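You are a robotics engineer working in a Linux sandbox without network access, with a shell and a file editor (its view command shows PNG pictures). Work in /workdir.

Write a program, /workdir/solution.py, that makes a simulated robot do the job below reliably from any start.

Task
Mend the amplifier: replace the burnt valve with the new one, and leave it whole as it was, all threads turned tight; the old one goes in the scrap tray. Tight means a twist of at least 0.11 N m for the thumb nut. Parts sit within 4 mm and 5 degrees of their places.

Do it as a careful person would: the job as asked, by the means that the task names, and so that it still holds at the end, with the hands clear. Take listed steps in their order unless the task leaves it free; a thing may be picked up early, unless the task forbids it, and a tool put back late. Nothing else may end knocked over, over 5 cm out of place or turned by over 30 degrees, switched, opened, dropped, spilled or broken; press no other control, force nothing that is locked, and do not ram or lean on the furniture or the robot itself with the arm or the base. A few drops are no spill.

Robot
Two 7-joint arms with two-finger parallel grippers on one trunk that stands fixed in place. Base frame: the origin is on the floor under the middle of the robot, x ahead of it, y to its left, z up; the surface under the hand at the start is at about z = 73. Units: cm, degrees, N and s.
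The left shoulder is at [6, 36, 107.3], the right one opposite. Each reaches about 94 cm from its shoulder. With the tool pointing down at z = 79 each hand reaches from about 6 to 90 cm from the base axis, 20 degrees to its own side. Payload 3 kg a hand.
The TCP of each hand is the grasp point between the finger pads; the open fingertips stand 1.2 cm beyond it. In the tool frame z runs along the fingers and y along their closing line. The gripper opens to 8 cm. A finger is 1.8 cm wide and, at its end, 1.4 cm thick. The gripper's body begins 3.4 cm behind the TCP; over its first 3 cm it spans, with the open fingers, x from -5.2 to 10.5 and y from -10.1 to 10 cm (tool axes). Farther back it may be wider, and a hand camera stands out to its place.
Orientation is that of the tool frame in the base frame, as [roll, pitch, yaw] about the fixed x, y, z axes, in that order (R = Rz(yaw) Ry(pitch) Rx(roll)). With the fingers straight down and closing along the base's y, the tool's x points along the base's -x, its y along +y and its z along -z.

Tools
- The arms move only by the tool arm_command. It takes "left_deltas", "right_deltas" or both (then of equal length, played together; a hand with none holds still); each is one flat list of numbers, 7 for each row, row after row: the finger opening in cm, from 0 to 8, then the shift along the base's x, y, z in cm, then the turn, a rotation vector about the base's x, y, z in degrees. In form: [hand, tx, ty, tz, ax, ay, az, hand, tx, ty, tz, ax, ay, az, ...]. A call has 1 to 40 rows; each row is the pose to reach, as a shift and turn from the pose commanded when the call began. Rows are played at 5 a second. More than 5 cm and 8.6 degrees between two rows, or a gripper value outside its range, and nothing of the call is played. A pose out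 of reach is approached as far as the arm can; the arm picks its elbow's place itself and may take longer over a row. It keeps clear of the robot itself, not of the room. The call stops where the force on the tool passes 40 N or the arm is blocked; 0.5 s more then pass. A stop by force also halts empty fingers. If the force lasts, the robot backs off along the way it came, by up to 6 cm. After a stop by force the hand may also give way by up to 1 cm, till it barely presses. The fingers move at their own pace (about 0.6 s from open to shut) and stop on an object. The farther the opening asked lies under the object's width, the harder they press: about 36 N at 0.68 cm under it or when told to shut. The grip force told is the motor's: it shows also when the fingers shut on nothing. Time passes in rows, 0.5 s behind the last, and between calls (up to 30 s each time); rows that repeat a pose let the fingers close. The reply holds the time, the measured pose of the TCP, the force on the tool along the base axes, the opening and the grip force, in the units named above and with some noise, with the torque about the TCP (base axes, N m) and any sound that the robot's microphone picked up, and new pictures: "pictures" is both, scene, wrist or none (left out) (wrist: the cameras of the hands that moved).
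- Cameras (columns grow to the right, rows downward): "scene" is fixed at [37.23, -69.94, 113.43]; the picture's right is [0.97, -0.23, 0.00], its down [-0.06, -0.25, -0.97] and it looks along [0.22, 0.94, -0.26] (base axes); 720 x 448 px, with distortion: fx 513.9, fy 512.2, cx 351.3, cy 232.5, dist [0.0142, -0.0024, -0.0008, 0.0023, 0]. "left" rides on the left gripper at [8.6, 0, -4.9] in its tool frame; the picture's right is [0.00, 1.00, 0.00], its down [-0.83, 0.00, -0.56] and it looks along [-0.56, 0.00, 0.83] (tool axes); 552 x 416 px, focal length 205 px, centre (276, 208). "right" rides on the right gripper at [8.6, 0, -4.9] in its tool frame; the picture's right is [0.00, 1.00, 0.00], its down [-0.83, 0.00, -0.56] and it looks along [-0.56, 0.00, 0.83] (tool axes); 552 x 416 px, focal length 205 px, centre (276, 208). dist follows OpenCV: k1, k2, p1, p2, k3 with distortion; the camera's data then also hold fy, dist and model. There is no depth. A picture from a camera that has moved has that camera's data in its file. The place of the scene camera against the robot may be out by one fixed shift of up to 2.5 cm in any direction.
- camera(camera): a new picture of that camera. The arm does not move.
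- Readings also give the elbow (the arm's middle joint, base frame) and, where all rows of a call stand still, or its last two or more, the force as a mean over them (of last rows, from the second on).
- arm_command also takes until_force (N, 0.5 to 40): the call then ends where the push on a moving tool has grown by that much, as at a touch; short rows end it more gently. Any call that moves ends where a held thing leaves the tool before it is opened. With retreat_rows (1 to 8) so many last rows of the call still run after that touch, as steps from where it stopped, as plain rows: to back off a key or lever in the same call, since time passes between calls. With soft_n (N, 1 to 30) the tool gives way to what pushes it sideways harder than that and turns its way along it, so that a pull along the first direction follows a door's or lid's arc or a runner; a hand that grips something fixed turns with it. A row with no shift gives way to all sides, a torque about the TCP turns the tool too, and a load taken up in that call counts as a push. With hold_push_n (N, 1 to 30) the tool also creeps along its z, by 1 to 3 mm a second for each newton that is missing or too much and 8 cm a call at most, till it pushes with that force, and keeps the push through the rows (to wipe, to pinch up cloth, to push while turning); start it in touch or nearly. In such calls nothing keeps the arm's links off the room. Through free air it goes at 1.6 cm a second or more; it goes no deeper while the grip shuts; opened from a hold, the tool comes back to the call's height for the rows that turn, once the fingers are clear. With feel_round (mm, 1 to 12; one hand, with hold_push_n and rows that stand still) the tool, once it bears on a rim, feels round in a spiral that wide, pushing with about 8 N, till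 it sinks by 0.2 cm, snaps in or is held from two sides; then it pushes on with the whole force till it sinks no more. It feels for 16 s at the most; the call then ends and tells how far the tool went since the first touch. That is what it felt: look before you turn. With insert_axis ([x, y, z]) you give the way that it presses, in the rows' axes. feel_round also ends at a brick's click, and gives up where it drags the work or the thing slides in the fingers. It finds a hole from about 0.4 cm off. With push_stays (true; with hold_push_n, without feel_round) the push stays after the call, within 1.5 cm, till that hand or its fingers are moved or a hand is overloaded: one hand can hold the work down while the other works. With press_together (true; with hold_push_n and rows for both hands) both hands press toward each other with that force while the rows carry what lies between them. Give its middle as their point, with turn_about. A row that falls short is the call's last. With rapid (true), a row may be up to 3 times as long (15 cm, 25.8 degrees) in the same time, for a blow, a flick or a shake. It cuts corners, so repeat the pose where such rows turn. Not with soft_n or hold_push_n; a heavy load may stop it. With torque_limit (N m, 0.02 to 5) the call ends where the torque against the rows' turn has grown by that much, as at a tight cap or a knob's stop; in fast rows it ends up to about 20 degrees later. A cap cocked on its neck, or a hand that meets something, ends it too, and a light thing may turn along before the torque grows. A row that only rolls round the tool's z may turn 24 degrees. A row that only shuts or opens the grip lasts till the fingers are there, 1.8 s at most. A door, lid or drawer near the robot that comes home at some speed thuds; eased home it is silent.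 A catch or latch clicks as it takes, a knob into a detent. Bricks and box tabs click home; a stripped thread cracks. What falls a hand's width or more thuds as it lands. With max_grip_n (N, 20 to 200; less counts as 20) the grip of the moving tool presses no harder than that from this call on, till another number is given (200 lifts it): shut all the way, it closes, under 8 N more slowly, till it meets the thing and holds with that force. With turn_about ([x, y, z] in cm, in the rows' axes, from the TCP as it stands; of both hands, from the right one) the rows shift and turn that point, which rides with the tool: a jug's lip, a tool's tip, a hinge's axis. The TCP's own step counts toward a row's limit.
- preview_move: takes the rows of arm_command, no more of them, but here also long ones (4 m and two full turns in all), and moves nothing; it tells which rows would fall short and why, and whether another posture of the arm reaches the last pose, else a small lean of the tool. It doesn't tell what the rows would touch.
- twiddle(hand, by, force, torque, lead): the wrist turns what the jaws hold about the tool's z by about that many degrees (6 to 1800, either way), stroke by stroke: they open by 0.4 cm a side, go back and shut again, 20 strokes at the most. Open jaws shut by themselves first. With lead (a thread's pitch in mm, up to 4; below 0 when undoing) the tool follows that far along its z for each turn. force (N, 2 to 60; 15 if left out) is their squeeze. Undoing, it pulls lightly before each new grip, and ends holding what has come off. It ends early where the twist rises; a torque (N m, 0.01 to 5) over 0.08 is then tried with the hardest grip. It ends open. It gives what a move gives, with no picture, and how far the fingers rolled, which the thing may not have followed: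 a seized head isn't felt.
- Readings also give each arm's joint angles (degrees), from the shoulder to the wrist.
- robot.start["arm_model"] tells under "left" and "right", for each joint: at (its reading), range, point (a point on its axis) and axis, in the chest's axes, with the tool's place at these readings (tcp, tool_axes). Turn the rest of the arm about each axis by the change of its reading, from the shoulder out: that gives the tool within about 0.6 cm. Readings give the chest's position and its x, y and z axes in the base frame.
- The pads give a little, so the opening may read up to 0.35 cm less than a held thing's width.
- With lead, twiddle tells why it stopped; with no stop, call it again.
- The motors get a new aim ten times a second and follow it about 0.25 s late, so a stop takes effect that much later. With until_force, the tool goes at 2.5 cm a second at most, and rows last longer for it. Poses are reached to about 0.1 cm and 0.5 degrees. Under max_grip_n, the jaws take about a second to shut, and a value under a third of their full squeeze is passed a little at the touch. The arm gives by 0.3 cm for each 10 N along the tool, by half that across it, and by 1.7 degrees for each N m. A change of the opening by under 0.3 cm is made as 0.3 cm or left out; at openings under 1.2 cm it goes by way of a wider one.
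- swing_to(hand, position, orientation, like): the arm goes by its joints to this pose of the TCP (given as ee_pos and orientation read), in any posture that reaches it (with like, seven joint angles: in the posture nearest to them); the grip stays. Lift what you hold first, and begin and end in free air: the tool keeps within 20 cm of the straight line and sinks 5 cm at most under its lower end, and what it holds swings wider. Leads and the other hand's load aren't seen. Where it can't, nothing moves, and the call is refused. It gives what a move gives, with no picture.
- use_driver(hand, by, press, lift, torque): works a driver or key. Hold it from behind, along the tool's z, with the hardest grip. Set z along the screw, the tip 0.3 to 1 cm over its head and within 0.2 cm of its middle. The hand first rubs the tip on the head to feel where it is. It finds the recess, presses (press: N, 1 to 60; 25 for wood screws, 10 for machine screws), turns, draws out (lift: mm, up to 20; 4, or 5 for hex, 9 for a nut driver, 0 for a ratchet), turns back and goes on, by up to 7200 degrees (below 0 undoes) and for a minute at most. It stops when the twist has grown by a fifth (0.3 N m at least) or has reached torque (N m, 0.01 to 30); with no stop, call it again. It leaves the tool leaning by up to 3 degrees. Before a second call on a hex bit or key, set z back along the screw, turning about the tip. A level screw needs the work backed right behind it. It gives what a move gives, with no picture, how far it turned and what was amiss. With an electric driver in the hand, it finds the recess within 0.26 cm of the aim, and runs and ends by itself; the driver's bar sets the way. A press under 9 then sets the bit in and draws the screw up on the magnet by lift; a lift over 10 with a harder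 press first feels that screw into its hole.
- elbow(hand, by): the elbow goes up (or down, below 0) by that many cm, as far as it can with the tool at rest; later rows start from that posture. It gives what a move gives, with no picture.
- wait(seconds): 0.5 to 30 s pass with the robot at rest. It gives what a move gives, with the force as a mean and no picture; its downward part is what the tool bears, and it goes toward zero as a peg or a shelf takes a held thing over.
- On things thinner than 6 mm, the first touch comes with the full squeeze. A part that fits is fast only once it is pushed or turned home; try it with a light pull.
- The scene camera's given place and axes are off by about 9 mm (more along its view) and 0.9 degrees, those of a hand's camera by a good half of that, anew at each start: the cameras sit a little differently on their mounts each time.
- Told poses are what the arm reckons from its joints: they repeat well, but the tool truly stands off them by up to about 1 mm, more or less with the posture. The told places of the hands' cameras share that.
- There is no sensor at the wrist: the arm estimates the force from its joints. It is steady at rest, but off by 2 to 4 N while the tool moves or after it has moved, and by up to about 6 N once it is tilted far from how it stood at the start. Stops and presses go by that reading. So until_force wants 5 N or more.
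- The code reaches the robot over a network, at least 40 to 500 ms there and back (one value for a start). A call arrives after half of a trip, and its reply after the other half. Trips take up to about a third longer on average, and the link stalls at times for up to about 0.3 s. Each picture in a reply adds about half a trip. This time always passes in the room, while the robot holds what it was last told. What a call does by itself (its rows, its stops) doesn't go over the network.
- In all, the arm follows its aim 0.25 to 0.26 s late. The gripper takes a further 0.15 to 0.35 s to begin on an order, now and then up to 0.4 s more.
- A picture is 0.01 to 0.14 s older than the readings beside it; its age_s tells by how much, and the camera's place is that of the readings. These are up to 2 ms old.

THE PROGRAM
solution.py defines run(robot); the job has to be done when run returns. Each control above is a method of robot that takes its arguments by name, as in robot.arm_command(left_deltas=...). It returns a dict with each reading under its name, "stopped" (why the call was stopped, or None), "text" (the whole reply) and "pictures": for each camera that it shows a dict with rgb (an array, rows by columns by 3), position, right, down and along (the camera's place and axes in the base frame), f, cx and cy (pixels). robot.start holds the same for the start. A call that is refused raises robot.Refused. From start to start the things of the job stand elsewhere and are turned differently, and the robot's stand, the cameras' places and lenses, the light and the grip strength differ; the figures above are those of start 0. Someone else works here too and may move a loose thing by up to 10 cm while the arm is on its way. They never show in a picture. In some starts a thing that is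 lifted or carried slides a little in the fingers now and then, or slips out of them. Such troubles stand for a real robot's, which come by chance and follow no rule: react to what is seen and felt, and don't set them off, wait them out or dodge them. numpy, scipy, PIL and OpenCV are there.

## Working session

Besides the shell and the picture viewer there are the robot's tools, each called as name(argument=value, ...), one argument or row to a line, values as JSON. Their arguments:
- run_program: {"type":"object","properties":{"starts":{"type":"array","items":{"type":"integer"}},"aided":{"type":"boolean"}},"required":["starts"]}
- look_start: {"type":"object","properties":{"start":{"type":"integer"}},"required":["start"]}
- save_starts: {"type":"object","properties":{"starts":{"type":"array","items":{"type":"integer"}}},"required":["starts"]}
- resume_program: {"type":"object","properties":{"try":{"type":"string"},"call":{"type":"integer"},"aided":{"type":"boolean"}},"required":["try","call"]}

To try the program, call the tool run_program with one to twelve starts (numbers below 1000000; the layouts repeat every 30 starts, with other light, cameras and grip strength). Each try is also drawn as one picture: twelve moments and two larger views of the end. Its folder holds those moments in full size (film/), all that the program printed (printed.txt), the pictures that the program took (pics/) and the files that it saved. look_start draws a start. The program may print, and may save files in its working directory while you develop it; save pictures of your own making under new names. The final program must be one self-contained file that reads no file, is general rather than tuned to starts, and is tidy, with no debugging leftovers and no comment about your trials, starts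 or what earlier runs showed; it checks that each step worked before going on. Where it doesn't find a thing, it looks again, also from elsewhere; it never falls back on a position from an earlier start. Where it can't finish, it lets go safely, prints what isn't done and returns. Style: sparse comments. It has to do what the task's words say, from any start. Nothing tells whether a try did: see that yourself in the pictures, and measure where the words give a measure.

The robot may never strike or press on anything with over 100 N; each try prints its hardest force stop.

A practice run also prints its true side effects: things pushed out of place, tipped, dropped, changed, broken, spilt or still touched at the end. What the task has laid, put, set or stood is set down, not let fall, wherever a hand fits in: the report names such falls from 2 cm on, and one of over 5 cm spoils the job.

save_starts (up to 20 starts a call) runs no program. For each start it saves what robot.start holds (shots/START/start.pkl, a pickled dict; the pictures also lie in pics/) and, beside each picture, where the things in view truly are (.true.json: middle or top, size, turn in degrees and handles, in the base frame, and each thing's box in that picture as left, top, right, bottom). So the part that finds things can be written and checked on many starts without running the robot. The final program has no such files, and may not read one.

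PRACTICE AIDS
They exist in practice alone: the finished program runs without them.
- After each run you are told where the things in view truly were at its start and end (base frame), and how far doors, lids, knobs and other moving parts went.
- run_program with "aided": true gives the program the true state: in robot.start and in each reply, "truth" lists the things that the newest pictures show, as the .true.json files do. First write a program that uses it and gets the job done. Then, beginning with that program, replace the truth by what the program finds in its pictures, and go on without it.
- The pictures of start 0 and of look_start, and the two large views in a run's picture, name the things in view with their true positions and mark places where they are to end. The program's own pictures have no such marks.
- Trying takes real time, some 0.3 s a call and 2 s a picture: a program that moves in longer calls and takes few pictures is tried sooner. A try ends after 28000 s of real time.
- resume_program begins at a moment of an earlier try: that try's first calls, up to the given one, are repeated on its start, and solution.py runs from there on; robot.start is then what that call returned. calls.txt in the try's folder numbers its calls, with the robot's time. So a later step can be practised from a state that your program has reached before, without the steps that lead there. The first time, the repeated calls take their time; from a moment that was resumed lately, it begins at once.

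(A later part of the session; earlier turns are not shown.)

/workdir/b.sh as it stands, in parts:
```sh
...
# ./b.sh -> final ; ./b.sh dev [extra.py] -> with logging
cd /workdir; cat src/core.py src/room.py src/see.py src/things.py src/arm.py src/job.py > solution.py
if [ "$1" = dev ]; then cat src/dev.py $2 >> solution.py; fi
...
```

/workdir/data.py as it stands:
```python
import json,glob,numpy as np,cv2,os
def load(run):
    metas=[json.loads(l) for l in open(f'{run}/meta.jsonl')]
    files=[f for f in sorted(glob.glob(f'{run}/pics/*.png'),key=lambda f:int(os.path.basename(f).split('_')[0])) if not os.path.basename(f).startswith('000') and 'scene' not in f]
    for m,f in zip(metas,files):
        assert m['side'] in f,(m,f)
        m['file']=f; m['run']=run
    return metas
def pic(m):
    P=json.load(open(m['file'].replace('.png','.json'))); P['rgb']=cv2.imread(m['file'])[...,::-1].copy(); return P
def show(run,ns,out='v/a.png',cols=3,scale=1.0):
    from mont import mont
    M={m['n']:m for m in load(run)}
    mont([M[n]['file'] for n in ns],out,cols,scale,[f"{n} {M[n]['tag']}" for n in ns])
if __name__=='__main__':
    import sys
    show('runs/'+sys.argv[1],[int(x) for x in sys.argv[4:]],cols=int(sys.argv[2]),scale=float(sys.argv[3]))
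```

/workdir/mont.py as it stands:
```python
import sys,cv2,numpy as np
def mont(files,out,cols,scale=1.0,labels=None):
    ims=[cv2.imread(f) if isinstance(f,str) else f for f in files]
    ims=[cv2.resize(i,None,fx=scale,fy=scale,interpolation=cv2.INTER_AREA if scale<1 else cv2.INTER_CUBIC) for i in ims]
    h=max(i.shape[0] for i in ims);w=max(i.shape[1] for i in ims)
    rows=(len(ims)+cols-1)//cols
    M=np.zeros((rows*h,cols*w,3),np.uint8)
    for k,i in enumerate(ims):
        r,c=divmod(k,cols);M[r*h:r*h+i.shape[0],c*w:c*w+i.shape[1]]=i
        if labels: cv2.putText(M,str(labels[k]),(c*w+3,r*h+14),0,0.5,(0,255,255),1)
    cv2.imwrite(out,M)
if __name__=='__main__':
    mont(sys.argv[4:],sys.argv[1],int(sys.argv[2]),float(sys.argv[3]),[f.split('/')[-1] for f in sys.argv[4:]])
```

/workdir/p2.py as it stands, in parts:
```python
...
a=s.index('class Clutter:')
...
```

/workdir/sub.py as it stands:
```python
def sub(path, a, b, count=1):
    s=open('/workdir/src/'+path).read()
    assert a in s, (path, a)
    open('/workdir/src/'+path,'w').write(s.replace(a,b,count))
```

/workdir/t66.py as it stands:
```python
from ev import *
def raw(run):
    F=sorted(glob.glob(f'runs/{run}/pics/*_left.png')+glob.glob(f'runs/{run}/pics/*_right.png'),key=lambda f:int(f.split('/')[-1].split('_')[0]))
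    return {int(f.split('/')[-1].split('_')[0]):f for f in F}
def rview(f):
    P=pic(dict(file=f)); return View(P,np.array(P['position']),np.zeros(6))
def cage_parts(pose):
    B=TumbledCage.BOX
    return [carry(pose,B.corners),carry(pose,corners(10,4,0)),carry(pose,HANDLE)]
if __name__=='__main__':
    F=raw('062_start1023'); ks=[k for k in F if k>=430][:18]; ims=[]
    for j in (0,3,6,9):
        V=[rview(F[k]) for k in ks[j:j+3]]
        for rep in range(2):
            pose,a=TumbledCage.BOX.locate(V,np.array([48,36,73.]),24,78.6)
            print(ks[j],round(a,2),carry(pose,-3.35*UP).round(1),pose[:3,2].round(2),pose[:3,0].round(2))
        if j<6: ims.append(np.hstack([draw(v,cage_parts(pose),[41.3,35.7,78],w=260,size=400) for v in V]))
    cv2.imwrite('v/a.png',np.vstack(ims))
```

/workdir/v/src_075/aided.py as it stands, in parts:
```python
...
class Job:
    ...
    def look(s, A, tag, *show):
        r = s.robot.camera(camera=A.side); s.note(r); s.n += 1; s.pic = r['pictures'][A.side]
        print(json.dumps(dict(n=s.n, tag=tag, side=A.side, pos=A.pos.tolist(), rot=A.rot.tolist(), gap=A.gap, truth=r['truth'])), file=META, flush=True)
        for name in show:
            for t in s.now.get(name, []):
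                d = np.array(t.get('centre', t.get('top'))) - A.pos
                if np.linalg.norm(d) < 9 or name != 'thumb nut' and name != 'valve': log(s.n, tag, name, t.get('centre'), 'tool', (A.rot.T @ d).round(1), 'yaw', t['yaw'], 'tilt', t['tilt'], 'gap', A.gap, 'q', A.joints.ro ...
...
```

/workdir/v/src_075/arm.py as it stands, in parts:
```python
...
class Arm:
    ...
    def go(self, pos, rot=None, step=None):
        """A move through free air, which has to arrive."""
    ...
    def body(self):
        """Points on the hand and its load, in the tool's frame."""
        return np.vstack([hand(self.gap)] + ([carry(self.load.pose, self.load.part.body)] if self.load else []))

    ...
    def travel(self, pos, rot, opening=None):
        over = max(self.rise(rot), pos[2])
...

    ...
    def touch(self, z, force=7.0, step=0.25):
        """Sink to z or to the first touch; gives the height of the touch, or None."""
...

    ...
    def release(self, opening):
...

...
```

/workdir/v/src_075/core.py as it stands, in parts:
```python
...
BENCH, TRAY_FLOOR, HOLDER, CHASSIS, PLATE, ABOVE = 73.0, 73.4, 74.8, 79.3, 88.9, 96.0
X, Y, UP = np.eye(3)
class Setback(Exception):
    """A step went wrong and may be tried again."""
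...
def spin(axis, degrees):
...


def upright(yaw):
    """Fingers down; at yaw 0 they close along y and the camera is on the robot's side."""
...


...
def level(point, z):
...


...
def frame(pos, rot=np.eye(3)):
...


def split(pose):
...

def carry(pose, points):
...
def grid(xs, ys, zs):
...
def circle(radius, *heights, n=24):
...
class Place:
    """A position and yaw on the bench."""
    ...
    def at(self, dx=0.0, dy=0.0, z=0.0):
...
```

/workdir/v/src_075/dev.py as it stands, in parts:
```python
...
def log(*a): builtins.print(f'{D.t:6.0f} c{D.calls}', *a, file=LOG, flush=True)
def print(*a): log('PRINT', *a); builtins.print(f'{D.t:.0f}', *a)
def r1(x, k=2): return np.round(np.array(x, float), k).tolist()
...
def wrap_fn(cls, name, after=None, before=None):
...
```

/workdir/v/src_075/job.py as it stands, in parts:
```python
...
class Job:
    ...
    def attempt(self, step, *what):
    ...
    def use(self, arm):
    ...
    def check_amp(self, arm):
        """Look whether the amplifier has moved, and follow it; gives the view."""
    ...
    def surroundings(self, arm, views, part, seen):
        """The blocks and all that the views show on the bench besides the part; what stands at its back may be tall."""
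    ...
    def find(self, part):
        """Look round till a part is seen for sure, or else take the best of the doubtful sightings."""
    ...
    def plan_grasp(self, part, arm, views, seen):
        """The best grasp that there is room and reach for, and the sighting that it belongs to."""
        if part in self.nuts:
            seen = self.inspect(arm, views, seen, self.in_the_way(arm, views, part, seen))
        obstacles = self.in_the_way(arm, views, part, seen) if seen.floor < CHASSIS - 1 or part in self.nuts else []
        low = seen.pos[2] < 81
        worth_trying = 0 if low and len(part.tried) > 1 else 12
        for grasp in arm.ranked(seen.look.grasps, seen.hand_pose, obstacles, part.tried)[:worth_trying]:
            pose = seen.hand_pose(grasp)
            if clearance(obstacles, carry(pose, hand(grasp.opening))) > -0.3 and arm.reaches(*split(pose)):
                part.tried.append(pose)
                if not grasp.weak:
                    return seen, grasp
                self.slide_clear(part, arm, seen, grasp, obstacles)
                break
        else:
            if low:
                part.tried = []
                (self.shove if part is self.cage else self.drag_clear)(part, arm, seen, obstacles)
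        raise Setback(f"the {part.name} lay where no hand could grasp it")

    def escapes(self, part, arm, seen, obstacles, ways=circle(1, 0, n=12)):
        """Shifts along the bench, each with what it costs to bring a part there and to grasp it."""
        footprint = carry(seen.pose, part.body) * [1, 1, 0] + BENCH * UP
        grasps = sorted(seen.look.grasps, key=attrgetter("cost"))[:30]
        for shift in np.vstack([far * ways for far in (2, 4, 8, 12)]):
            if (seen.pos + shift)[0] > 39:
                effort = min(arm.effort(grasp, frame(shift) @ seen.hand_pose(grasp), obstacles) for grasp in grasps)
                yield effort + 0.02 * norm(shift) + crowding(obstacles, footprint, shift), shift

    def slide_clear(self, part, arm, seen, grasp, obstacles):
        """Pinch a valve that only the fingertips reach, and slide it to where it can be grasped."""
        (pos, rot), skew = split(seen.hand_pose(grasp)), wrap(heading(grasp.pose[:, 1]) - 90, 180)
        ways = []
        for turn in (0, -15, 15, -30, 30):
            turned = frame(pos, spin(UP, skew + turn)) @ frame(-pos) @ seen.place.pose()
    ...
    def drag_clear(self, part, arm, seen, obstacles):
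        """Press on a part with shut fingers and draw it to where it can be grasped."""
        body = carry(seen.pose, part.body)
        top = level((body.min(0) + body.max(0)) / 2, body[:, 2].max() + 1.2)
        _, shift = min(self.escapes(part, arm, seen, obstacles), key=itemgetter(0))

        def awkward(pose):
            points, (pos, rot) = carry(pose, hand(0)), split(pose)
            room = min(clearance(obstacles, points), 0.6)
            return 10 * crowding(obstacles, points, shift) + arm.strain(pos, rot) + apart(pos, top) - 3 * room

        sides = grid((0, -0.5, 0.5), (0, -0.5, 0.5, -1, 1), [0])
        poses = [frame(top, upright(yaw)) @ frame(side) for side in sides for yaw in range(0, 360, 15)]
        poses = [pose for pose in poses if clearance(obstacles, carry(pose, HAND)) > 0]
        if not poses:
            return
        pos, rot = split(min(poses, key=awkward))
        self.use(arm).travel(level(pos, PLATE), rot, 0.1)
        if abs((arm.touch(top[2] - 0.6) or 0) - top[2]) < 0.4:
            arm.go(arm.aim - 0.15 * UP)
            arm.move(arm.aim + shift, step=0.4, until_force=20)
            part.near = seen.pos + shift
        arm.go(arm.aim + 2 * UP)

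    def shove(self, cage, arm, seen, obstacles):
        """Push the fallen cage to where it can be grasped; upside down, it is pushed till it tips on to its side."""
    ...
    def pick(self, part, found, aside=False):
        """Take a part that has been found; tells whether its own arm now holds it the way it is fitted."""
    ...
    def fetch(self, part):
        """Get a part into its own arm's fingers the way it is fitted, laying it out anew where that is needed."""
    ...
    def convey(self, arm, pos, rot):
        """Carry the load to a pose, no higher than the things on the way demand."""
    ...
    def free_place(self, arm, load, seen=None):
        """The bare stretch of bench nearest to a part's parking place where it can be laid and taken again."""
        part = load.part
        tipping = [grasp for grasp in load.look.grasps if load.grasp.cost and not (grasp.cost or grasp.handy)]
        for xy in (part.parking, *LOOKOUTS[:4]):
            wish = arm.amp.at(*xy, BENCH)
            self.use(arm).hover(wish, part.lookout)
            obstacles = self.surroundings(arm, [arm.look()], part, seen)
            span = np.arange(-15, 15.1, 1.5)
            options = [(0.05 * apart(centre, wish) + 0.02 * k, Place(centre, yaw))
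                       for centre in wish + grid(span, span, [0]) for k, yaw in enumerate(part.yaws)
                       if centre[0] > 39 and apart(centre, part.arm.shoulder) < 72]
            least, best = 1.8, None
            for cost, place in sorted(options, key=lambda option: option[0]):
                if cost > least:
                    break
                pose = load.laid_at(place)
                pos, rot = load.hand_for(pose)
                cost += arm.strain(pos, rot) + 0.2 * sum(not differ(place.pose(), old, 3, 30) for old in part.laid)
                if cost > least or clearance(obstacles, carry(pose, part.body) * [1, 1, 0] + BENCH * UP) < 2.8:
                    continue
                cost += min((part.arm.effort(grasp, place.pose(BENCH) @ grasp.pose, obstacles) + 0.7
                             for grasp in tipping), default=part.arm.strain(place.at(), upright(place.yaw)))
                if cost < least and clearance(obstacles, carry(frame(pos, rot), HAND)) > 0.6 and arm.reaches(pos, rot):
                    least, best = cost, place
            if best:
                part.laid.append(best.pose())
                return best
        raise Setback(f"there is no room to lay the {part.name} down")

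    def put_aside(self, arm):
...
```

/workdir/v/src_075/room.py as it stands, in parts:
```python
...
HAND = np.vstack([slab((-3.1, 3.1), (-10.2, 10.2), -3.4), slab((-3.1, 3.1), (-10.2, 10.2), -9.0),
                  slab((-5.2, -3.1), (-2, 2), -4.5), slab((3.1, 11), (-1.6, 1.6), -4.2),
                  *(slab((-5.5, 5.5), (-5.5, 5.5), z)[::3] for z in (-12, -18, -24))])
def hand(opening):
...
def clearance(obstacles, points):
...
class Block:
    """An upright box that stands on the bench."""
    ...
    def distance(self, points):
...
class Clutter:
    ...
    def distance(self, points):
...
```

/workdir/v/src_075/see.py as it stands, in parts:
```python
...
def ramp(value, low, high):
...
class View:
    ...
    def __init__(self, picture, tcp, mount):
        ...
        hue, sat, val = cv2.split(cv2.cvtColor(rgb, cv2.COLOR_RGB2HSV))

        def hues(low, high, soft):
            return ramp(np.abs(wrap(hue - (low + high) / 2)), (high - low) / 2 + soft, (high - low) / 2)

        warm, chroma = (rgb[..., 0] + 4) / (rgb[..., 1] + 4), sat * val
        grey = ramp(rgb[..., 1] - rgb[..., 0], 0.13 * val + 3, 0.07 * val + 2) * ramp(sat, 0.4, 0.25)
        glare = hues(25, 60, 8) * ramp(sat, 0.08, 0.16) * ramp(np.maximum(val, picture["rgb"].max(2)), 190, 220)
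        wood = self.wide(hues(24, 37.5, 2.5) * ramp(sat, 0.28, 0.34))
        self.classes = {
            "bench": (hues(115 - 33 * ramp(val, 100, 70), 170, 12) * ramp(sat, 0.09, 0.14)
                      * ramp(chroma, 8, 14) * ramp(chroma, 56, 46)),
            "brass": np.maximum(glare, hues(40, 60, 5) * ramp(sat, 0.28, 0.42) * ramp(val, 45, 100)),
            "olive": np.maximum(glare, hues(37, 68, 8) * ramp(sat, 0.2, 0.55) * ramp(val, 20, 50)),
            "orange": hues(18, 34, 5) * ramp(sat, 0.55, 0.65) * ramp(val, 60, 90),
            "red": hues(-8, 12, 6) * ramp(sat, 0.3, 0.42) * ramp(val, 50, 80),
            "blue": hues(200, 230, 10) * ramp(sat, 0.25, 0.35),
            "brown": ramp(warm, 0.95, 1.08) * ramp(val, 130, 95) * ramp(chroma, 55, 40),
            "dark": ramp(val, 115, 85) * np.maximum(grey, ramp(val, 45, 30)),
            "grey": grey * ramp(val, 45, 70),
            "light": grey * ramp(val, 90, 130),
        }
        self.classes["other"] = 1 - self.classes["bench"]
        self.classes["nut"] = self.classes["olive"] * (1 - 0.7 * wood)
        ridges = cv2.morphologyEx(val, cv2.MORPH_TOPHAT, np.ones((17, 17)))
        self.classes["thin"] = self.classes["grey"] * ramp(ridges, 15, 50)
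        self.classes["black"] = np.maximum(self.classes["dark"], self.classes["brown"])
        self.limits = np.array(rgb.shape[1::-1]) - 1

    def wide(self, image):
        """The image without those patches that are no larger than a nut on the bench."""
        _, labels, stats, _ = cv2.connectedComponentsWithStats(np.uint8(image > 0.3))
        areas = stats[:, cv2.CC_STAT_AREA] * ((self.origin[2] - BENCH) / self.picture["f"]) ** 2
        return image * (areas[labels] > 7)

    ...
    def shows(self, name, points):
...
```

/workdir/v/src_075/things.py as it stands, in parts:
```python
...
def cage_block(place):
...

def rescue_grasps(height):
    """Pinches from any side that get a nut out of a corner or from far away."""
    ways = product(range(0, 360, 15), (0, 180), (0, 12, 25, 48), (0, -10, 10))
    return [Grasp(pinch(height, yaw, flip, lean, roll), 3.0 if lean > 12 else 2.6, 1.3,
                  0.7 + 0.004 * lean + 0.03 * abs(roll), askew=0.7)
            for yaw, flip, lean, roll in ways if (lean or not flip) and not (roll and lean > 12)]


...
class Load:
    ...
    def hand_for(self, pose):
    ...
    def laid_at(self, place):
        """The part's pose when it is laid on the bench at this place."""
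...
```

```bash
cd /workdir && P=runs/075_start1047/pics; python3 mont.py v/a.png 3 0.85 $P/455_left.png $P/470_left.png $P/489_left.png $P/491_left.png $P/493_left.png $P/496_left.png $P/517_left.png $P/541_left.png $P/567_left.png; sed -n '440,456p' runs/075_start1047/calls.txt | tr '\n' ';'; P=runs/075_start1054/pics; ls $P | grep png | tail -50 | tr '\n' ' '
```

```text
440 920.1 s camera;441 923.1 s arm_command;442 924.7 s arm_command;443 924.8 s camera;444 926.8 s arm_command;445 928.2 s arm_command;446 929.7 s arm_command;447 929.8 s camera;448 944.1 s arm_command;449 947.7 s arm_command;450 948.9 s arm_command;451 957.4 s arm_command;452 961.1 s arm_command;453 962.1 s arm_command;454 968.9 s arm_command;455 969.9 s arm_command;456 973.5 s wait;287_right.png 294_right.png 297_left.png 300_right.png 302_right.png 306_right.png 308_right.png 345_left.png 348_left.png 352_left.png 354_left.png 360_left.png 362_left.png 364_left.png 369_left.png 372_left.png 377_left.png 379_left.png 384_left.png 386_left.png 392_left.png 394_left.png 399_left.png 401_left.png 406_left.png 408_left.png 414_left.png 416_left.png 421_left.png 423_left.png 428_left.png 430_left.png 436_left.png 438_left.png 443_left.png 445_left.png 450_left.png 452_left.png 458_left.png 460_left.png 465_left.png 467_left.png 472_left.png 474_left.png 480_left.png 482_left.png 487_left.png 489_left.png 494_left.png 496_left.png 
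```

View /workdir/v/a.png

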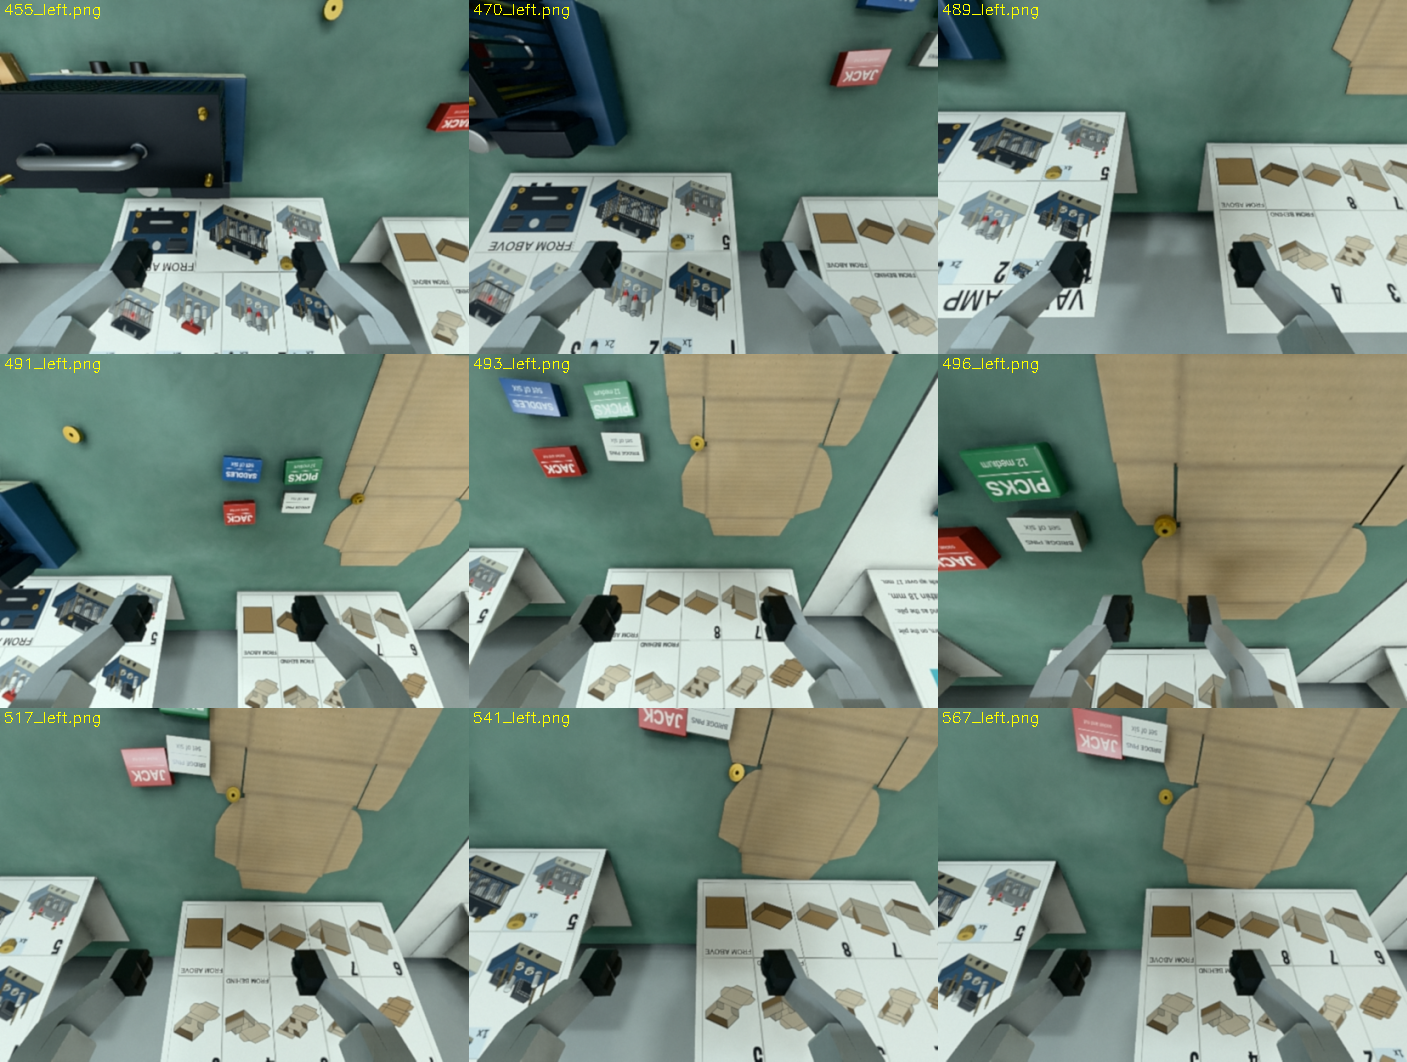

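```bash
cd /workdir && P=runs/075_start1054/pics; python3 mont.py v/a.png 3 0.8 $P/348_left.png $P/352_left.png $P/354_left.png $P/362_left.png $P/364_left.png $P/372_left.png; cat t73.py; cat ev.py | head -50
```

```text
from t54 import *
import sys
M={m['n']:m for m in load('runs/069_start159')}
for side,ns in (('left',[n for n,m in M.items() if m['side']=='left' and n==72]),('right',[n for n,m in M.items() if m['side']=='right' and 'find' in m['tag']][:1])):
    print(side,ns,[M[n]['tag'] for n in ns])
    m=M[ns[0]]; J,A=mkjob(m,None); J.cage.fitted=True; nut=J.nuts[1]
    V=[view_of(M[k]) for k in ((72,73,74) if side=='left' else ns)]
    real=ANY_NUT.spot(V[0],np.array([68,18,74.]),3) if side=='left' else None
    obs=J.in_the_way(A,V,nut,real) if real else J.surroundings(A,V,nut,None)+[tray_block(Place([68.3,-19],-90))]
    for y in (13.6,14.1,14.8,15.5):
        row=''
        for x in (-4,-1,2,5,7,9,11,13):
            cell=''
            for look,yaw in ((NUT,0),(RESTING_NUTS[3],-17),(RESTING_NUTS[3],90)):
                seen=Sighting(look,Place(A.amp.at(x,y*A.sign),yaw),BENCH,1)
                ok=any(clearance(obs,carry(seen.hand_pose(g),hand(g.opening)))>-0.3 and A.strain(*split(seen.hand_pose(g)))<1 for g in A.ranked(look.grasps,seen.hand_pose,obs)[:12])
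                c='G'
                if not ok:
                    try: J.drag_clear(nut,A,seen,obs); c='.'
                    except Stop: c='d'
                cell+=c
            row+=cell+' '
        print(y,row,flush=True)
import runpy,sys,time
from data import *
from mont import mont
G={}
exec(''.join(open(f'src/{f}.py').read() for f in ('core','room','see','things','arm','job')),G)
globals().update({k:v for k,v in G.items() if not k.startswith('__')})
def tr(m,name): return [t for t in m['truth'] if t['name']==name]
def view_of(m):
    P=pic(m); mt=np.array(m['mount']) if 'mount' in m else np.load(f"{m['run']}/mount_{m['side']}.npy")
    if norm(mt[:3])<4: mt=mt+np.r_[camera_axes(P)@(np.array(P['position'])-m['pos']),0,0,0]
    return View(P,np.array(m['pos']),mt)
def draw(view,parts,centre,w=60,size=280,col=(0,0,255)):
    u=view.project(np.array(centre,float)); s=size/w
    im=cv2.warpAffine(view.picture['rgb'][...,::-1],np.array([[s,0,size/2-s*u[0]],[0,s,size/2-s*u[1]]]),(size,size),flags=cv2.INTER_CUBIC)
    for p in parts:
        h=cv2.convexHull(np.float32((view.project(p)-u)*s+size/2)); cv2.polylines(im,[np.int32(h*16)],True,col,1,cv2.LINE_AA,4)
    return im
```

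View /workdir/v/a.png

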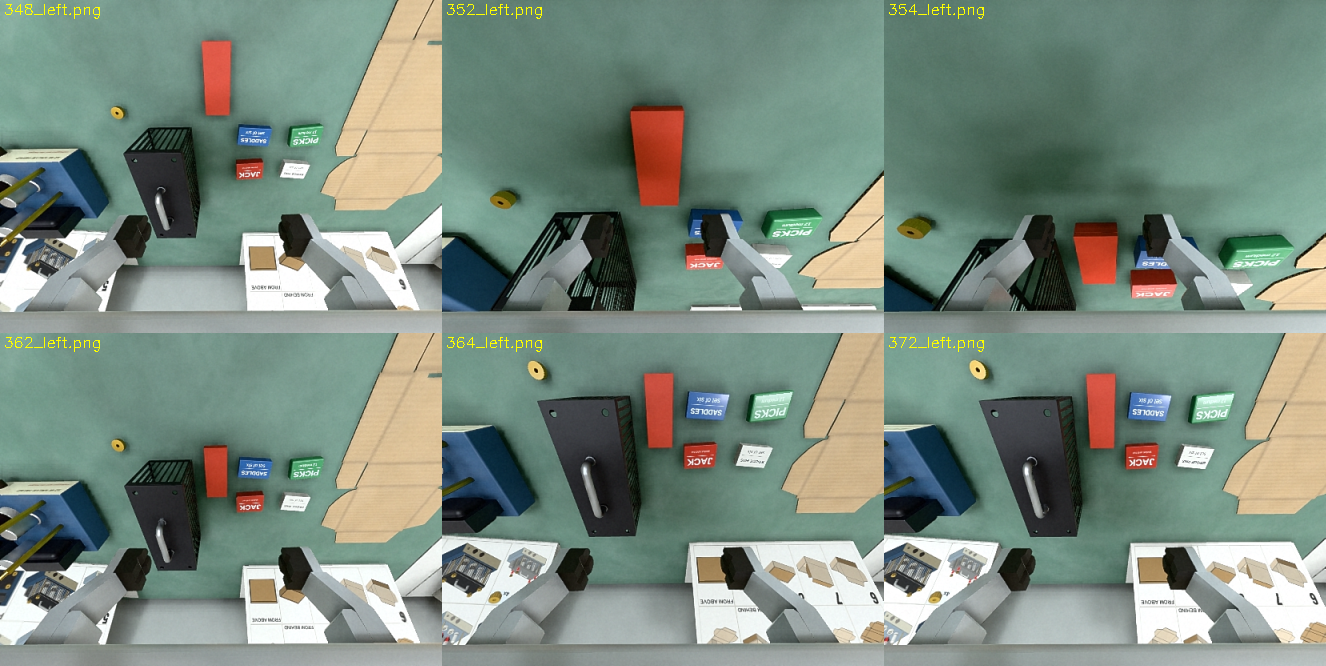

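```bash
cd /workdir && cat t54.py | head -30; cat > t74.py <<'EOF'
from t66 import *
import random
random.seed(1)
# colour of the carton, holder and tray over many starts
runs=sorted(glob.glob('runs/075_*')+glob.glob('runs/066_*')+glob.glob('runs/062_*'))
import json
for r in runs[::2]:
    best=None
    for f in sorted(glob.glob(r+'/pics/*_left.json')):
        d=json.load(open(f))
        if d['position'][2]<104 and d['right'][1]>0.95 and (best is None or d['position'][1]>best[0]): best=(d['position'][1],f[:-4]+'png')
    v=rview(best[1]); hue,sat,val=cv2.split(cv2.cvtColor(v.rgb,cv2.COLOR_RGB2HSV))
    m=(hue>15)&(hue<65)&(sat>0.1)
    n,l,s,_=cv2.connectedComponentsWithStats(np.uint8(m)); k=1+s[1:,4].argmax(); m=l==k
    P=lambda a:np.percentile(a[m],(3,50,97)).round(2).tolist()
    print(r[5:],round(best[0]),int(s[k,4]*((v.origin[2]-73)/v.picture['f'])**2),P(hue),P(sat),P(val))
EOF
python3 t74.py | sed 's/\([0-9]\.[0-9][0-9]\)[0-9]*/\1/g'
```

```text
from ev import *
class Stop(Exception): pass
def mkjob(m,berth):
    J=Job.__new__(Job); arms={}
    for side in ('left','right'):
        A=Arm.__new__(Arm); A.side=side; A.sign=1 if side=='left' else -1; A.shoulder=np.array([6,36*A.sign]); A.amp=Place(m['amp'],m['amp'][2]); A.load=None; arms[side]=A
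    A=arms[m['side']]; J.left,J.right=arms['left'],arms['right']
    J.nuts=[Part('n',ANY_NUT,NUT_BODY,A,(x,y,0,PLATE)) for x,y,_ in sorted(STUDS,key=lambda s:-s[1])]; J.cage=Part('c',CAGE,CAGE_BODY,A,(0,0,-90,79.2)); J.tray=None
    J.damper=Part("valve damper", DAMPER, DAMPER_BODY, J.left, (0, -1.7, -90, 86.5), (-14, 32),(0, -90), sure=0.7, tumbled=TumbledDamper)
    for p in J.nuts+[J.cage]: p.fitted=False
    J.cage.berth=berth; J.use=lambda a:a; A.reaches=lambda *a:True; A.travel=lambda *a:None
    def touch(z): raise Stop
    A.touch=touch
    return J,A
def replay(run,n,c,berth):
    M={m['n']:m for m in load('runs/'+run)}; J,A=mkjob(M[n],berth); V=[view_of(M[k]) for k in (n-2,n-1,n)]
    seen=J.damper.spot_anyhow(V,np.array(c,float),24); print(run,n,seen.pos.round(2),round(seen.share,2),seen.pose[:3,2].round(2),seen.look is DAMPER)
    try:
        s,g=J.plan_grasp(J.damper,A,V,seen); P=s.hand_pose(g); print('   grasp',g.cost,g.width,P[:3,3].round(2),'z',P[:3,2].round(2),'x',P[:3,0].round(2),round(clearance(J.in_the_way(A,V,J.damper,seen),carry(P,hand(g.opening))),2))
        L=Load(J.damper,s.look,g)
        for yaw in (0,-90,90,180):
            pos,rot=L.hand_for(L.laid_at(Place([47,35],yaw))); print('      ',yaw,pos.round(1),rot[:,2].round(2),rot[:,0].round(2),round(A.strain(pos,rot),2),round(carry(frame(pos,rot),HAND)[:,2].min(),2))
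    except Stop as e:
        import traceback; f=[f for f,_ in traceback.walk_tb(e.__traceback__) if f.f_code.co_name=='drag_clear'][0].f_locals
        print('   drag',f['top'].round(2),f['pos'].round(2),'x',f['rot'][:,0].round(2),f['shift'].round(1),[round(clearance([o],carry(frame(f['pos'],f['rot']),hand(0))),2) for o in f['obstacles']])
    except Setback as e: print('   ',e)
if __name__=='__main__':
    replay('054_start59',142,(52,38,74),Place([62.6,43],-90))
    replay('054_start57',35,(56,9,74),Place([57.6,28],-90))
    replay('054_start83',109,(47,32,74),Place([62.6,28],-90))
062_start1020 48 454 [32.67, 34.2, 37.38] [0.33, 0.37, 0.39] [170.44, 201.51, 214.45]
062_start1022 41 3 [22.74, 42.18, 49.38] [0.14, 0.18, 0.35] [153.61, 239.68, 266.73]
062_start1024 41 234 [31.64, 33.22, 39.93] [0.3, 0.37, 0.39] [163.46, 218.58, 235.56]
062_start1026 59 528 [32.29, 33.33, 37.3] [0.31, 0.37, 0.38] [176.29, 221.08, 231.22]
062_start1028 44 10 [33.43, 35.1, 47.95] [0.25, 0.33, 0.54] [50.51, 226.37, 233.23]
062_start1030 31 251 [32.67, 33.54, 39.38] [0.32, 0.37, 0.39] [143.36, 196.5, 205.44]
066_start1032 41 3 [27.49, 45.12, 56.6] [0.34, 0.57, 0.97] [18.97, 32.18, 43.0]
066_start1034 49 512 [34.06, 35.48, 39.02] [0.3, 0.35, 0.37] [162.53, 198.13, 205.6]
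066_start1036 49 9 [21.62, 33.02, 55.0] [0.1, 0.16, 0.39] [9.1, 106.26, 144.0]
066_start1038 49 7 [18.26, 39.89, 59.72] [0.1, 0.15, 0.83] [69.78, 122.39, 170.33]
066_start1040 41 220 [35.3, 36.57, 42.28] [0.27, 0.34, 0.36] [122.94, 190.86, 198.08]
066_start1042 54 10 [30.02, 42.25, 60.81] [0.43, 0.67, 0.84] [10.18, 14.61, 19.61]
075_start1043 31 3 [30.97, 59.63, 64.41] [0.14, 0.17, 0.34] [133.93, 167.92, 185.69]
075_start1046 41 221 [35.44, 36.39, 41.95] [0.28, 0.35, 0.37] [148.52, 196.92, 209.44]
075_start1048 49 28 [33.55, 34.51, 47.19] [0.28, 0.34, 0.41] [104.11, 245.04, 253.14]
075_start1050 41 217 [29.55, 31.38, 38.67] [0.32, 0.39, 0.41] [140.38, 205.21, 220.12]
075_start1052 41 225 [34.05, 35.09, 41.17] [0.29, 0.35, 0.37] [155.03, 204.78, 216.3]
075_start1054 49 525 [35.95, 37.19, 40.04] [0.3, 0.34, 0.35] [174.64, 199.2, 205.02]
```

```bash
cd /workdir && python3 - <<'EOF'
from sub import sub
sub('see.py','''        wood = self.wide(hues(24, 37.5, 2.5) * ramp(sat, 0.28, 0.34))
        self.classes = {
            "bench": (hues(115 - 33 * ramp(val, 100, 70), 170, 12) * ramp(sat, 0.09, 0.14)
                      * ramp(chroma, 8, 14) * ramp(chroma, 56, 46)),
''','''        wood = self.wide(hues(24, 37.5, 2.5) * ramp(sat, 0.28, 0.34), 7)
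        card = self.wide(hues(28, 40, 3) * ramp(sat, 0.22, 0.27) * ramp(sat, 0.47, 0.42) * ramp(val, 70, 100), 130)
        green = (hues(115 - 33 * ramp(val, 100, 70), 170, 12) * ramp(sat, 0.09, 0.14)
                 * ramp(chroma, 8, 14) * ramp(chroma, 56, 46))
        self.classes = {
            "card": card,
            "bench": np.maximum(green, card),  # a sheet of card lies flat and is in nobody's way
''')
sub('see.py','''self.classes["olive"] * (1 - 0.7 * wood)''','''self.classes["olive"] * (1 - 0.7 * np.maximum(wood, card))''')
sub('see.py','''    def wide(self, image):
        """The image without those patches that are no larger than a nut on the bench."""''','''    def wide(self, image, least):
        """The image without those patches that cover less than this area of the bench."""''')
sub('see.py','(areas[labels] > 7)','(areas[labels] > least)')
sub('job.py','''            if low:
                part.tried = []
                (self.shove if part is self.cage else self.drag_clear)(part, arm, seen, obstacles)
        raise Setback(f"the {part.name} lay where no hand could grasp it")
''','''            if low:
                part.tried = []
                if views[0].shows("card", seen.pos + circle(2.5, 0)).mean() < 0.3:  # the card would come along
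                    self.make_room(part, arm, seen, obstacles)
        raise Setback(f"the {part.name} lay where no hand could grasp it")

    def make_room(self, part, arm, seen, obstacles):
        """Get a part that cannot be grasped away from what hems it in, or the parked cage away from the part."""
        cage = self.cage
        if part is cage:
            self.shove(cage, arm, seen, obstacles)
        elif part is self.damper and cage.berth and cage_block(cage.berth).distance(seen.pos[None]) < 10:
            found = self.find(cage)
            self.pick(cage, found, aside=True)
            self.put_aside(found[0])
        else:
            self.drag_clear(part, arm, seen, obstacles)
''')
sub('job.py','''        top = level((body.min(0) + body.max(0)) / 2, body[:, 2].max() + 1.2)
        _, shift = min(self.escapes(part, arm, seen, obstacles), key=itemgetter(0))
''','''        top = level((body.min(0) + body.max(0)) / 2, body[:, 2].max())
        _, shift = min(self.escapes(part, arm, seen, obstacles), key=itemgetter(0))
''')
sub('job.py','''        sides = grid((0, -0.5, 0.5), (0, -0.5, 0.5, -1, 1), [0])
        poses = [frame(top, upright(yaw)) @ frame(side) for side in sides for yaw in range(0, 360, 15)]
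        poses = [pose for pose in poses if clearance(obstacles, carry(pose, HAND)) > 0]
        if not poses:
            return
        pos, rot = split(min(poses, key=awkward))
        self.use(arm).travel(level(pos, PLATE), rot, 0.1)
        if abs((arm.touch(top[2] - 0.6) or 0) - top[2]) < 0.4:
''','''        for lean, flip in ((0, 0), (15, 180), (30, 0), (40, 0)):
            poses = [pose for pose in presses(top, lean, flip) if clearance(obstacles, carry(pose, HAND)) > 0]
            if poses:
                break
        else:
            return
        pos, rot = split(min(poses, key=awkward))
        self.use(arm).travel(level(pos, PLATE), rot, 0.1)
        if abs((arm.touch(pos[2] - 0.6) or 0) - pos[2]) < 0.4:
''')
sub('things.py','''def rescue_grasps(height):''','''def presses(top, lean, flip):
    """Poses of the shut hand, leaning about its closing line, that put its fingertips on a thing's top."""
    tip = spin(Y, lean) @ [0.9 * bool(lean), 0, -1.2]
    sides = grid([0] if lean else (0, -0.5, 0.5), (0, -0.5, 0.5, -1, 1), [0])
    return [frame(top, spin(UP, yaw)) @ frame(side - tip, spin(Y, lean) @ upright(flip))
            for side in sides for yaw in range(0, 360, 15)]


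def rescue_grasps(height):''')
sub('job.py','''            obstacles = self.surroundings(arm, [arm.look()], part, seen)
            span =''','''            obstacles = self.surroundings(arm, [arm.look()], part, seen)
            if part is self.cage and not self.damper.fitted:
                obstacles.append(Block(Place(self.damper.near), (-9, 9), (-9, 9), BENCH + 1))
            span =''')
EOF
cat > t75.py <<'EOF'
from t66 import *
import random,json
random.seed(2)
for lean,flip in ((15,180),(30,0),(40,0),(15,0),(30,180)):
    P=presses(np.array([0,0,0.]),lean,flip)[0]; f=carry(P,hand(0)); H=carry(P,HAND)
    low=f[f[:,2].argmin()]
    print(lean,flip,'z',P[:3,2].round(2),'x',P[:3,0].round(2),'lowest',low.round(2),'HAND min z',H[:,2].min().round(2),[ (h,H[H[:,2]<h][:,0].min().round(1),H[H[:,2]<h][:,0].max().round(1)) for h in (5.5,12)])
fs=glob.glob('runs/075_*/pics/*_right.png')+glob.glob('runs/066_*/pics/*_right.png')+glob.glob('runs/062_*/pics/*_right.png')+glob.glob('runs/075_*/pics/*_left.png')+glob.glob('runs/066_*/pics/*_left.png')
random.shuffle(fs); n=0; bad=[]; good=0
for f in fs[:2200]:
    if f.split('/')[-1].startswith('000'): continue
    v=rview(f); c=v.classes['card']>0.5; n+=1
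    if c.sum()>50:
        r,cc=np.nonzero(c); P=v.picture
        d=np.column_stack([(cc-P['cx'])/P['f'],(r-P['cy'])/P['f'],np.ones(len(r))])@v.axes
        p=v.origin+d*((73-v.origin[2])/d[:,2])[:,None]
        wrong=((p[:,1]<48)&(p[:,1]>-70)&(d[:,2]<0)&(p[:,0]>33)).sum()
        if wrong>30: bad.append((f,wrong))
        else: good+=1
print(n,good,len(bad),bad[:12])
ims=[]
for f,_ in bad[:8]:
    v=rview(f); im=v.picture['rgb'][...,::-1].copy(); im[v.classes['card']>0.5]=(255,0,255); ims.append(im)
for f in ('491','493','496','500'):
    v=rview(f'runs/075_start1047/pics/{f}_left.png'); im=v.picture['rgb'][...,::-1].copy(); im[v.classes['card']>0.5]=(255,0,255); ims.append(im)
mont(ims,'v/a.png',4,0.55)
EOF
time python3 t75.py
```

```text
15 180 z [-0.26  0.   -0.97] x [ 0.97 -0.   -0.26] lowest [ 0. -0.  0.] HAND min z 2.6 [(5.5, np.float64(-2.7), np.float64(11.2)), (12, np.float64(-4.4), np.float64(11.2))]
30 0 z [-0.5   0.   -0.87] x [-0.87  0.    0.5 ] lowest [0. 0. 0.] HAND min z 2.79 [(5.5, np.float64(0.0), np.float64(6.6)), (12, np.float64(-7.6), np.float64(10.6))]
40 0 z [-0.64  0.   -0.77] x [-0.77  0.    0.64] lowest [0. 0. 0.] HAND min z 1.6 [(5.5, np.float64(0.9), np.float64(7.0)), (12, np.float64(-5.6), np.float64(15.9))]
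15 0 z [-0.26  0.   -0.97] x [-0.97  0.    0.26] lowest [0. 0. 0.] HAND min z 3.87 [(5.5, np.float64(-2.7), np.float64(5.6)), (12, np.float64(-10.1), np.float64(7.9))]
30 180 z [-0.5   0.   -0.87] x [ 0.87 -0.   -0.5 ] lowest [11.45  1.6  -0.37] HAND min z -0.37 [(5.5, np.float64(0.0), np.float64(11.4)), (12, np.float64(-2.4), np.float64(11.4))]
2150 148 2 [('runs/075_start1047/pics/544_left.png', np.int64(76)), ('runs/075_start1047/pics/570_left.png', np.int64(53))]
real	3m46.695s
user	3m41.107s
sys	0m4.443s
```

View /workdir/v/a.png

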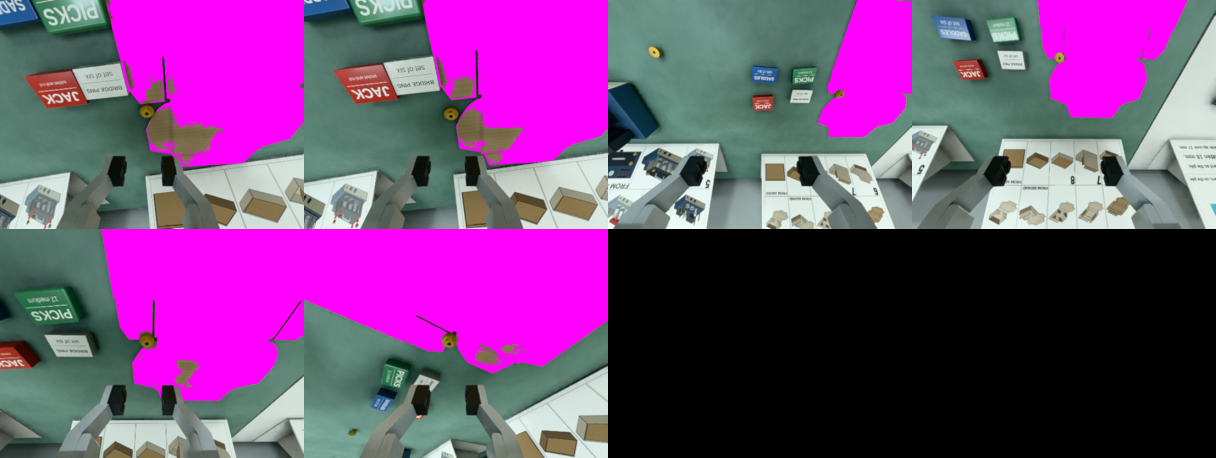

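```bash
cd /workdir && cat >> src/dev.py <<'EOF'
wrap_fn(Job, 'make_room', before=lambda j, p, *a: log('  make room', p.name))
EOF
cat > e29.py <<'EOF'

def lay(j, part, place, lift=0):
    arm = j.fetch(part); load = arm.load
    pos, rot = load.hand_for(load.laid_at(place))
    j.convey(arm, pos + 4.5 * UP, rot)
    arm.touch(pos[2] - 0.8 + lift, step=0.3)
    arm.release(load.grasp.opening)
    part.berth, part.near, part.yaw = place, place.at(z=BENCH + 1), place.yaw
    arm.go(arm.aim + 4 * UP, step=1.2); log('LAID', part.name, r1(place.xy))

def experiment(robot):
    j = Job(robot)
    j.check_amp(j.left)
    j.attempt(lambda: lay(j, j.cage, Place([53.5, 41.2], 0)))
    log('RESULT', j.attempt(j.put_back, j.damper))
    log('RESULT', j.attempt(j.put_back, j.cage))
    nut = j.nuts[0]
    for xy, lift in (((55, 76), 0), ((48, 74.5), 2.5)):
        j.attempt(lambda: lay(j, nut, Place(xy, 30), lift))
        nut.berth = None
    j.attempt(lambda: lay(j, nut, Place((47, 40), 0)))
    j.attempt(j.finish)
EOF
python3 rs.py 069_start1032:318 e29.py
```

```text
2090 solution.py
```

resume_program(
  try="069_start1032",
  call=318,
  aided=true,
)

```text
start 1032: the program ran to its end; ended at 1228 s after 240 calls; force stops 0; side effects: none; picture: runs/076_start1032/film.png
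truly, at the start (base frame, cm): valve cage middle [58.6, 9.0, 85.5], turned -90.0 degrees; valve middle [58.6, 10.2, 83.3], turned -90.0 degrees; valve middle [42.4, 9.7, 74.5], turned -147.0 degrees; thumb nut middle [55.8, 17.8, 89.5], turned -90.0 degrees; thumb nut middle [61.4, 17.8, 89.5], turned -90.0 degrees; thumb nut middle [55.8, 0.2, 89.5], turned -90.0 degrees; thumb nut middle [61.4, 0.2, 89.5], turned -90.0 degrees; burnt valve middle [58.6, 4.4, 83.3], turned -90.0 degrees; scrap top [68.3, -14.0, 73.4], turned -90.0 degrees; valve amp middle [61.2, 9.0, 81.4], turned -90.0 degrees; valve holder middle [55.3, -12.5, 73.9], turned -90.0 degrees
truly, at the end (base frame, cm): 
truly, parts that move: brown parts box right back ear turns from 90 (shut) to 0 (open) degrees: 0 at the start, 0 to 0 on the way, 0 at the end; brown parts box right side turns from 90 (shut) to 0 (open) degrees: 0 at the start, 0 to 0 on the way, 0 at the end; brown parts box right front ear turns from 90 (shut) to 0 (open) degrees: -0 at the start, -0 to -0 on the way, -0 at the end
891 Setback: the valve cage slipped out of the fingers
963 Setback: the valve cage lay where no hand could grasp it
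1012 Setback: the valve cage slipped out of the fingers
```

```bash
cd /workdir; grep -v "again\|preview every\|check_amp" runs/076_start1032/log.txt | cut -c1-170 | head -90
```

```text
   767 c321 STEP 10
   770 c323   #2 find left CAGE [59.2, 38.03, 82.7] yaw -44.9 share 0.99 | err [0.0, 0.03] z 79.3 yaw -45.0 tilt 0
   781 c332   grip left valve cage 0.91 43.8 [59.14, 38.08, 85.27] handy
   790 c336    stop left [53.57, 41.21, 85.25] touch
   793 c338 LAID valve cage [53.5, 41.2]
   793 c338 STEP 11 valve damper
   801 c343   #6 find left DAMPER [43.06, 48.55, 74.5] yaw -0.5 share 1.00 | err [0.06, -0.05] z 73.7 yaw 0.0 tilt 0
   804 c348   #7 berth [44.6, 54.5] -90.0
   816 c356   grip left valve damper 3.95 44.1 [39.05, 48.49, 74.4] ([-4.0, 0.0, 1.4], 'z', [0.0, -0.0, -1.0], 'turn', 0)
   829 c361    stop left [44.57, 58.49, 74.37] touch
   837 c366   #10 find left DAMPER [44.74, 54.5, 74.5] yaw -89.0 share 1.00 | err [0.14, 0.0] z 73.7 yaw -89.0 tilt 0
   850 c374   grip left valve damper 3.94 43.9 [44.64, 54.51, 74.41] handy
   858 c378   #13 hold  pose [0.0, 0.0, -0.1] 0.0 now ([-0.08, 0.01, -0.06], 0.4) | true [-0.01, -0.0, 0.6] tilt 0
   866 c381    stop left [58.68, 7.26, 87.94] touch
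   869 c384 RESULT True
   869 c384 STEP 12 valve cage
   878 c389   #16 find left CAGE [53.68, 41.21, 82.7] yaw 0.2 share 1.00 | err [0.08, 0.01] z 79.3 yaw 0.0 tilt 0
   887 c397   grip left valve cage 0.92 44.0 [53.63, 41.24, 85.2] handy
   891 c399    ['heard: thud']
   891 c399    stop left [53.59, 41.19, 100.21] the held thing left the tool; the commanded pose is now the measured o
   891 c399 PRINT Setback: the valve cage slipped out of the fingers
   911 c408   #21 anyhow [51.9, 27.4, 77.3] 0.67
   936 c414   #24 anyhow [51.9, 27.4, 77.0] 0.85
   936 c414   #24 fallen left ? [51.9, 27.41, 76.99] yaw -11.8 share 0.85 | err [-0.7, -3.19] z 77.5 yaw -12.0 tilt 99 up [-0.2, -0.97, -0.17] x [0.98, -0.2, 0.03]
   936 c414   make room valve cage
   963 c419   shoved [55.56, 30.88, 85.21] [0.84, 0.55, -0.0] [44.7, 28.91, 76.99]
   963 c419 PRINT Setback: the valve cage lay where no hand could grasp it
   984 c429   #27 anyhow [43.5, 27.9, 77.0] 0.85
   984 c429   #27 fallen left ? [43.51, 27.85, 76.96] yaw -7.1 share 0.85 | err [-0.39, -3.25] z 77.4 yaw -7.0 tilt 98 up [-0.12, -0.98, -0.13] x [0.99, -0.12, 0.02]
   997 c433   #28 berth [57.6, 38.0] -90.0
  1008 c440   grip left valve cage 0.92 43.8 [43.18, 25.21, 76.82] ([0.0, -2.6, 3.8], 'z', [0.09, 0.6, -0.8], 'turn', 97)
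  1012 c442    stop left [43.17, 25.24, 88.06] the held thing left the tool; the commanded pose is now the measured o
  1012 c442 PRINT Setback: the valve cage slipped out of the fingers
  1034 c452   #33 anyhow [45.2, 33.0, 82.7] 0.87
  1034 c452   #33 fallen left CAGE [45.19, 32.97, 82.7] yaw -11.8 share 0.87 up [0.0, 0.0, 1.0] x [0.98, -0.2, 0.0]
  1048 c456   #35 find left CAGE [45.02, 32.94, 82.7] yaw -12.6 share 0.93
  1058 c464   grip left valve cage 0.91 43.9 [45.04, 32.92, 85.23] handy
  1065 c468   #38 hold  pose [0.0, 0.0, 2.5] 0.0 now ([0.05, 0.0, 2.5], -0.0)
  1079 c472    stop left [58.65, 8.94, 91.45] touch
  1083 c475 RESULT True
  1083 c475 STEP 13
  1086 c477   #40 find left ANY_NUT [46.58, 25.71, 73.8] yaw 0.0 share 0.98
  1097 c484   #42 inspect 0 NUT [46.53, 25.41, 73.88] yaw 0.0 share 0.84
  1114 c494   grip left thumb nut 1.83 43.7 [46.52, 25.38, 74.42] handy
  1128 c499    stop left [54.99, 76.04, 74.71] touch
  1131 c501 LAID thumb nut [55.0, 76.0]
  1131 c501 STEP 14
  1135 c504   #45 find left ANY_NUT [55.3, 75.88, 73.8] yaw 0.0 share 0.91
  1145 c511   #47 inspect 0 NUT [55.15, 76.08, 73.88] yaw 0.0 share 0.60
  1159 c519    stop left [55.18, 76.07, 74.54] touch
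  1160 c520   grip left thumb nut 1.86 43.9 [55.19, 76.07, 74.56] handy
  1168 c524    no touch [48.05, 74.51, 76.1]
  1171 c526 LAID thumb nut [48.0, 74.5]
  1171 c526 STEP 15
  1175 c529   #50 find left ANY_NUT [48.17, 74.38, 73.8] yaw 0.0 share 0.91
  1185 c536   #52 inspect 0 NUT [48.02, 74.33, 73.88] yaw 0.0 share 0.71
  1201 c546   grip left thumb nut 1.85 43.6 [48.08, 74.34, 74.54] handy
  1214 c551    stop left [46.95, 39.97, 74.25] touch
  1217 c553 LAID thumb nut [47.0, 40.0]
  1217 c553 STEP 16
  1228 c558 END cpu 65
```

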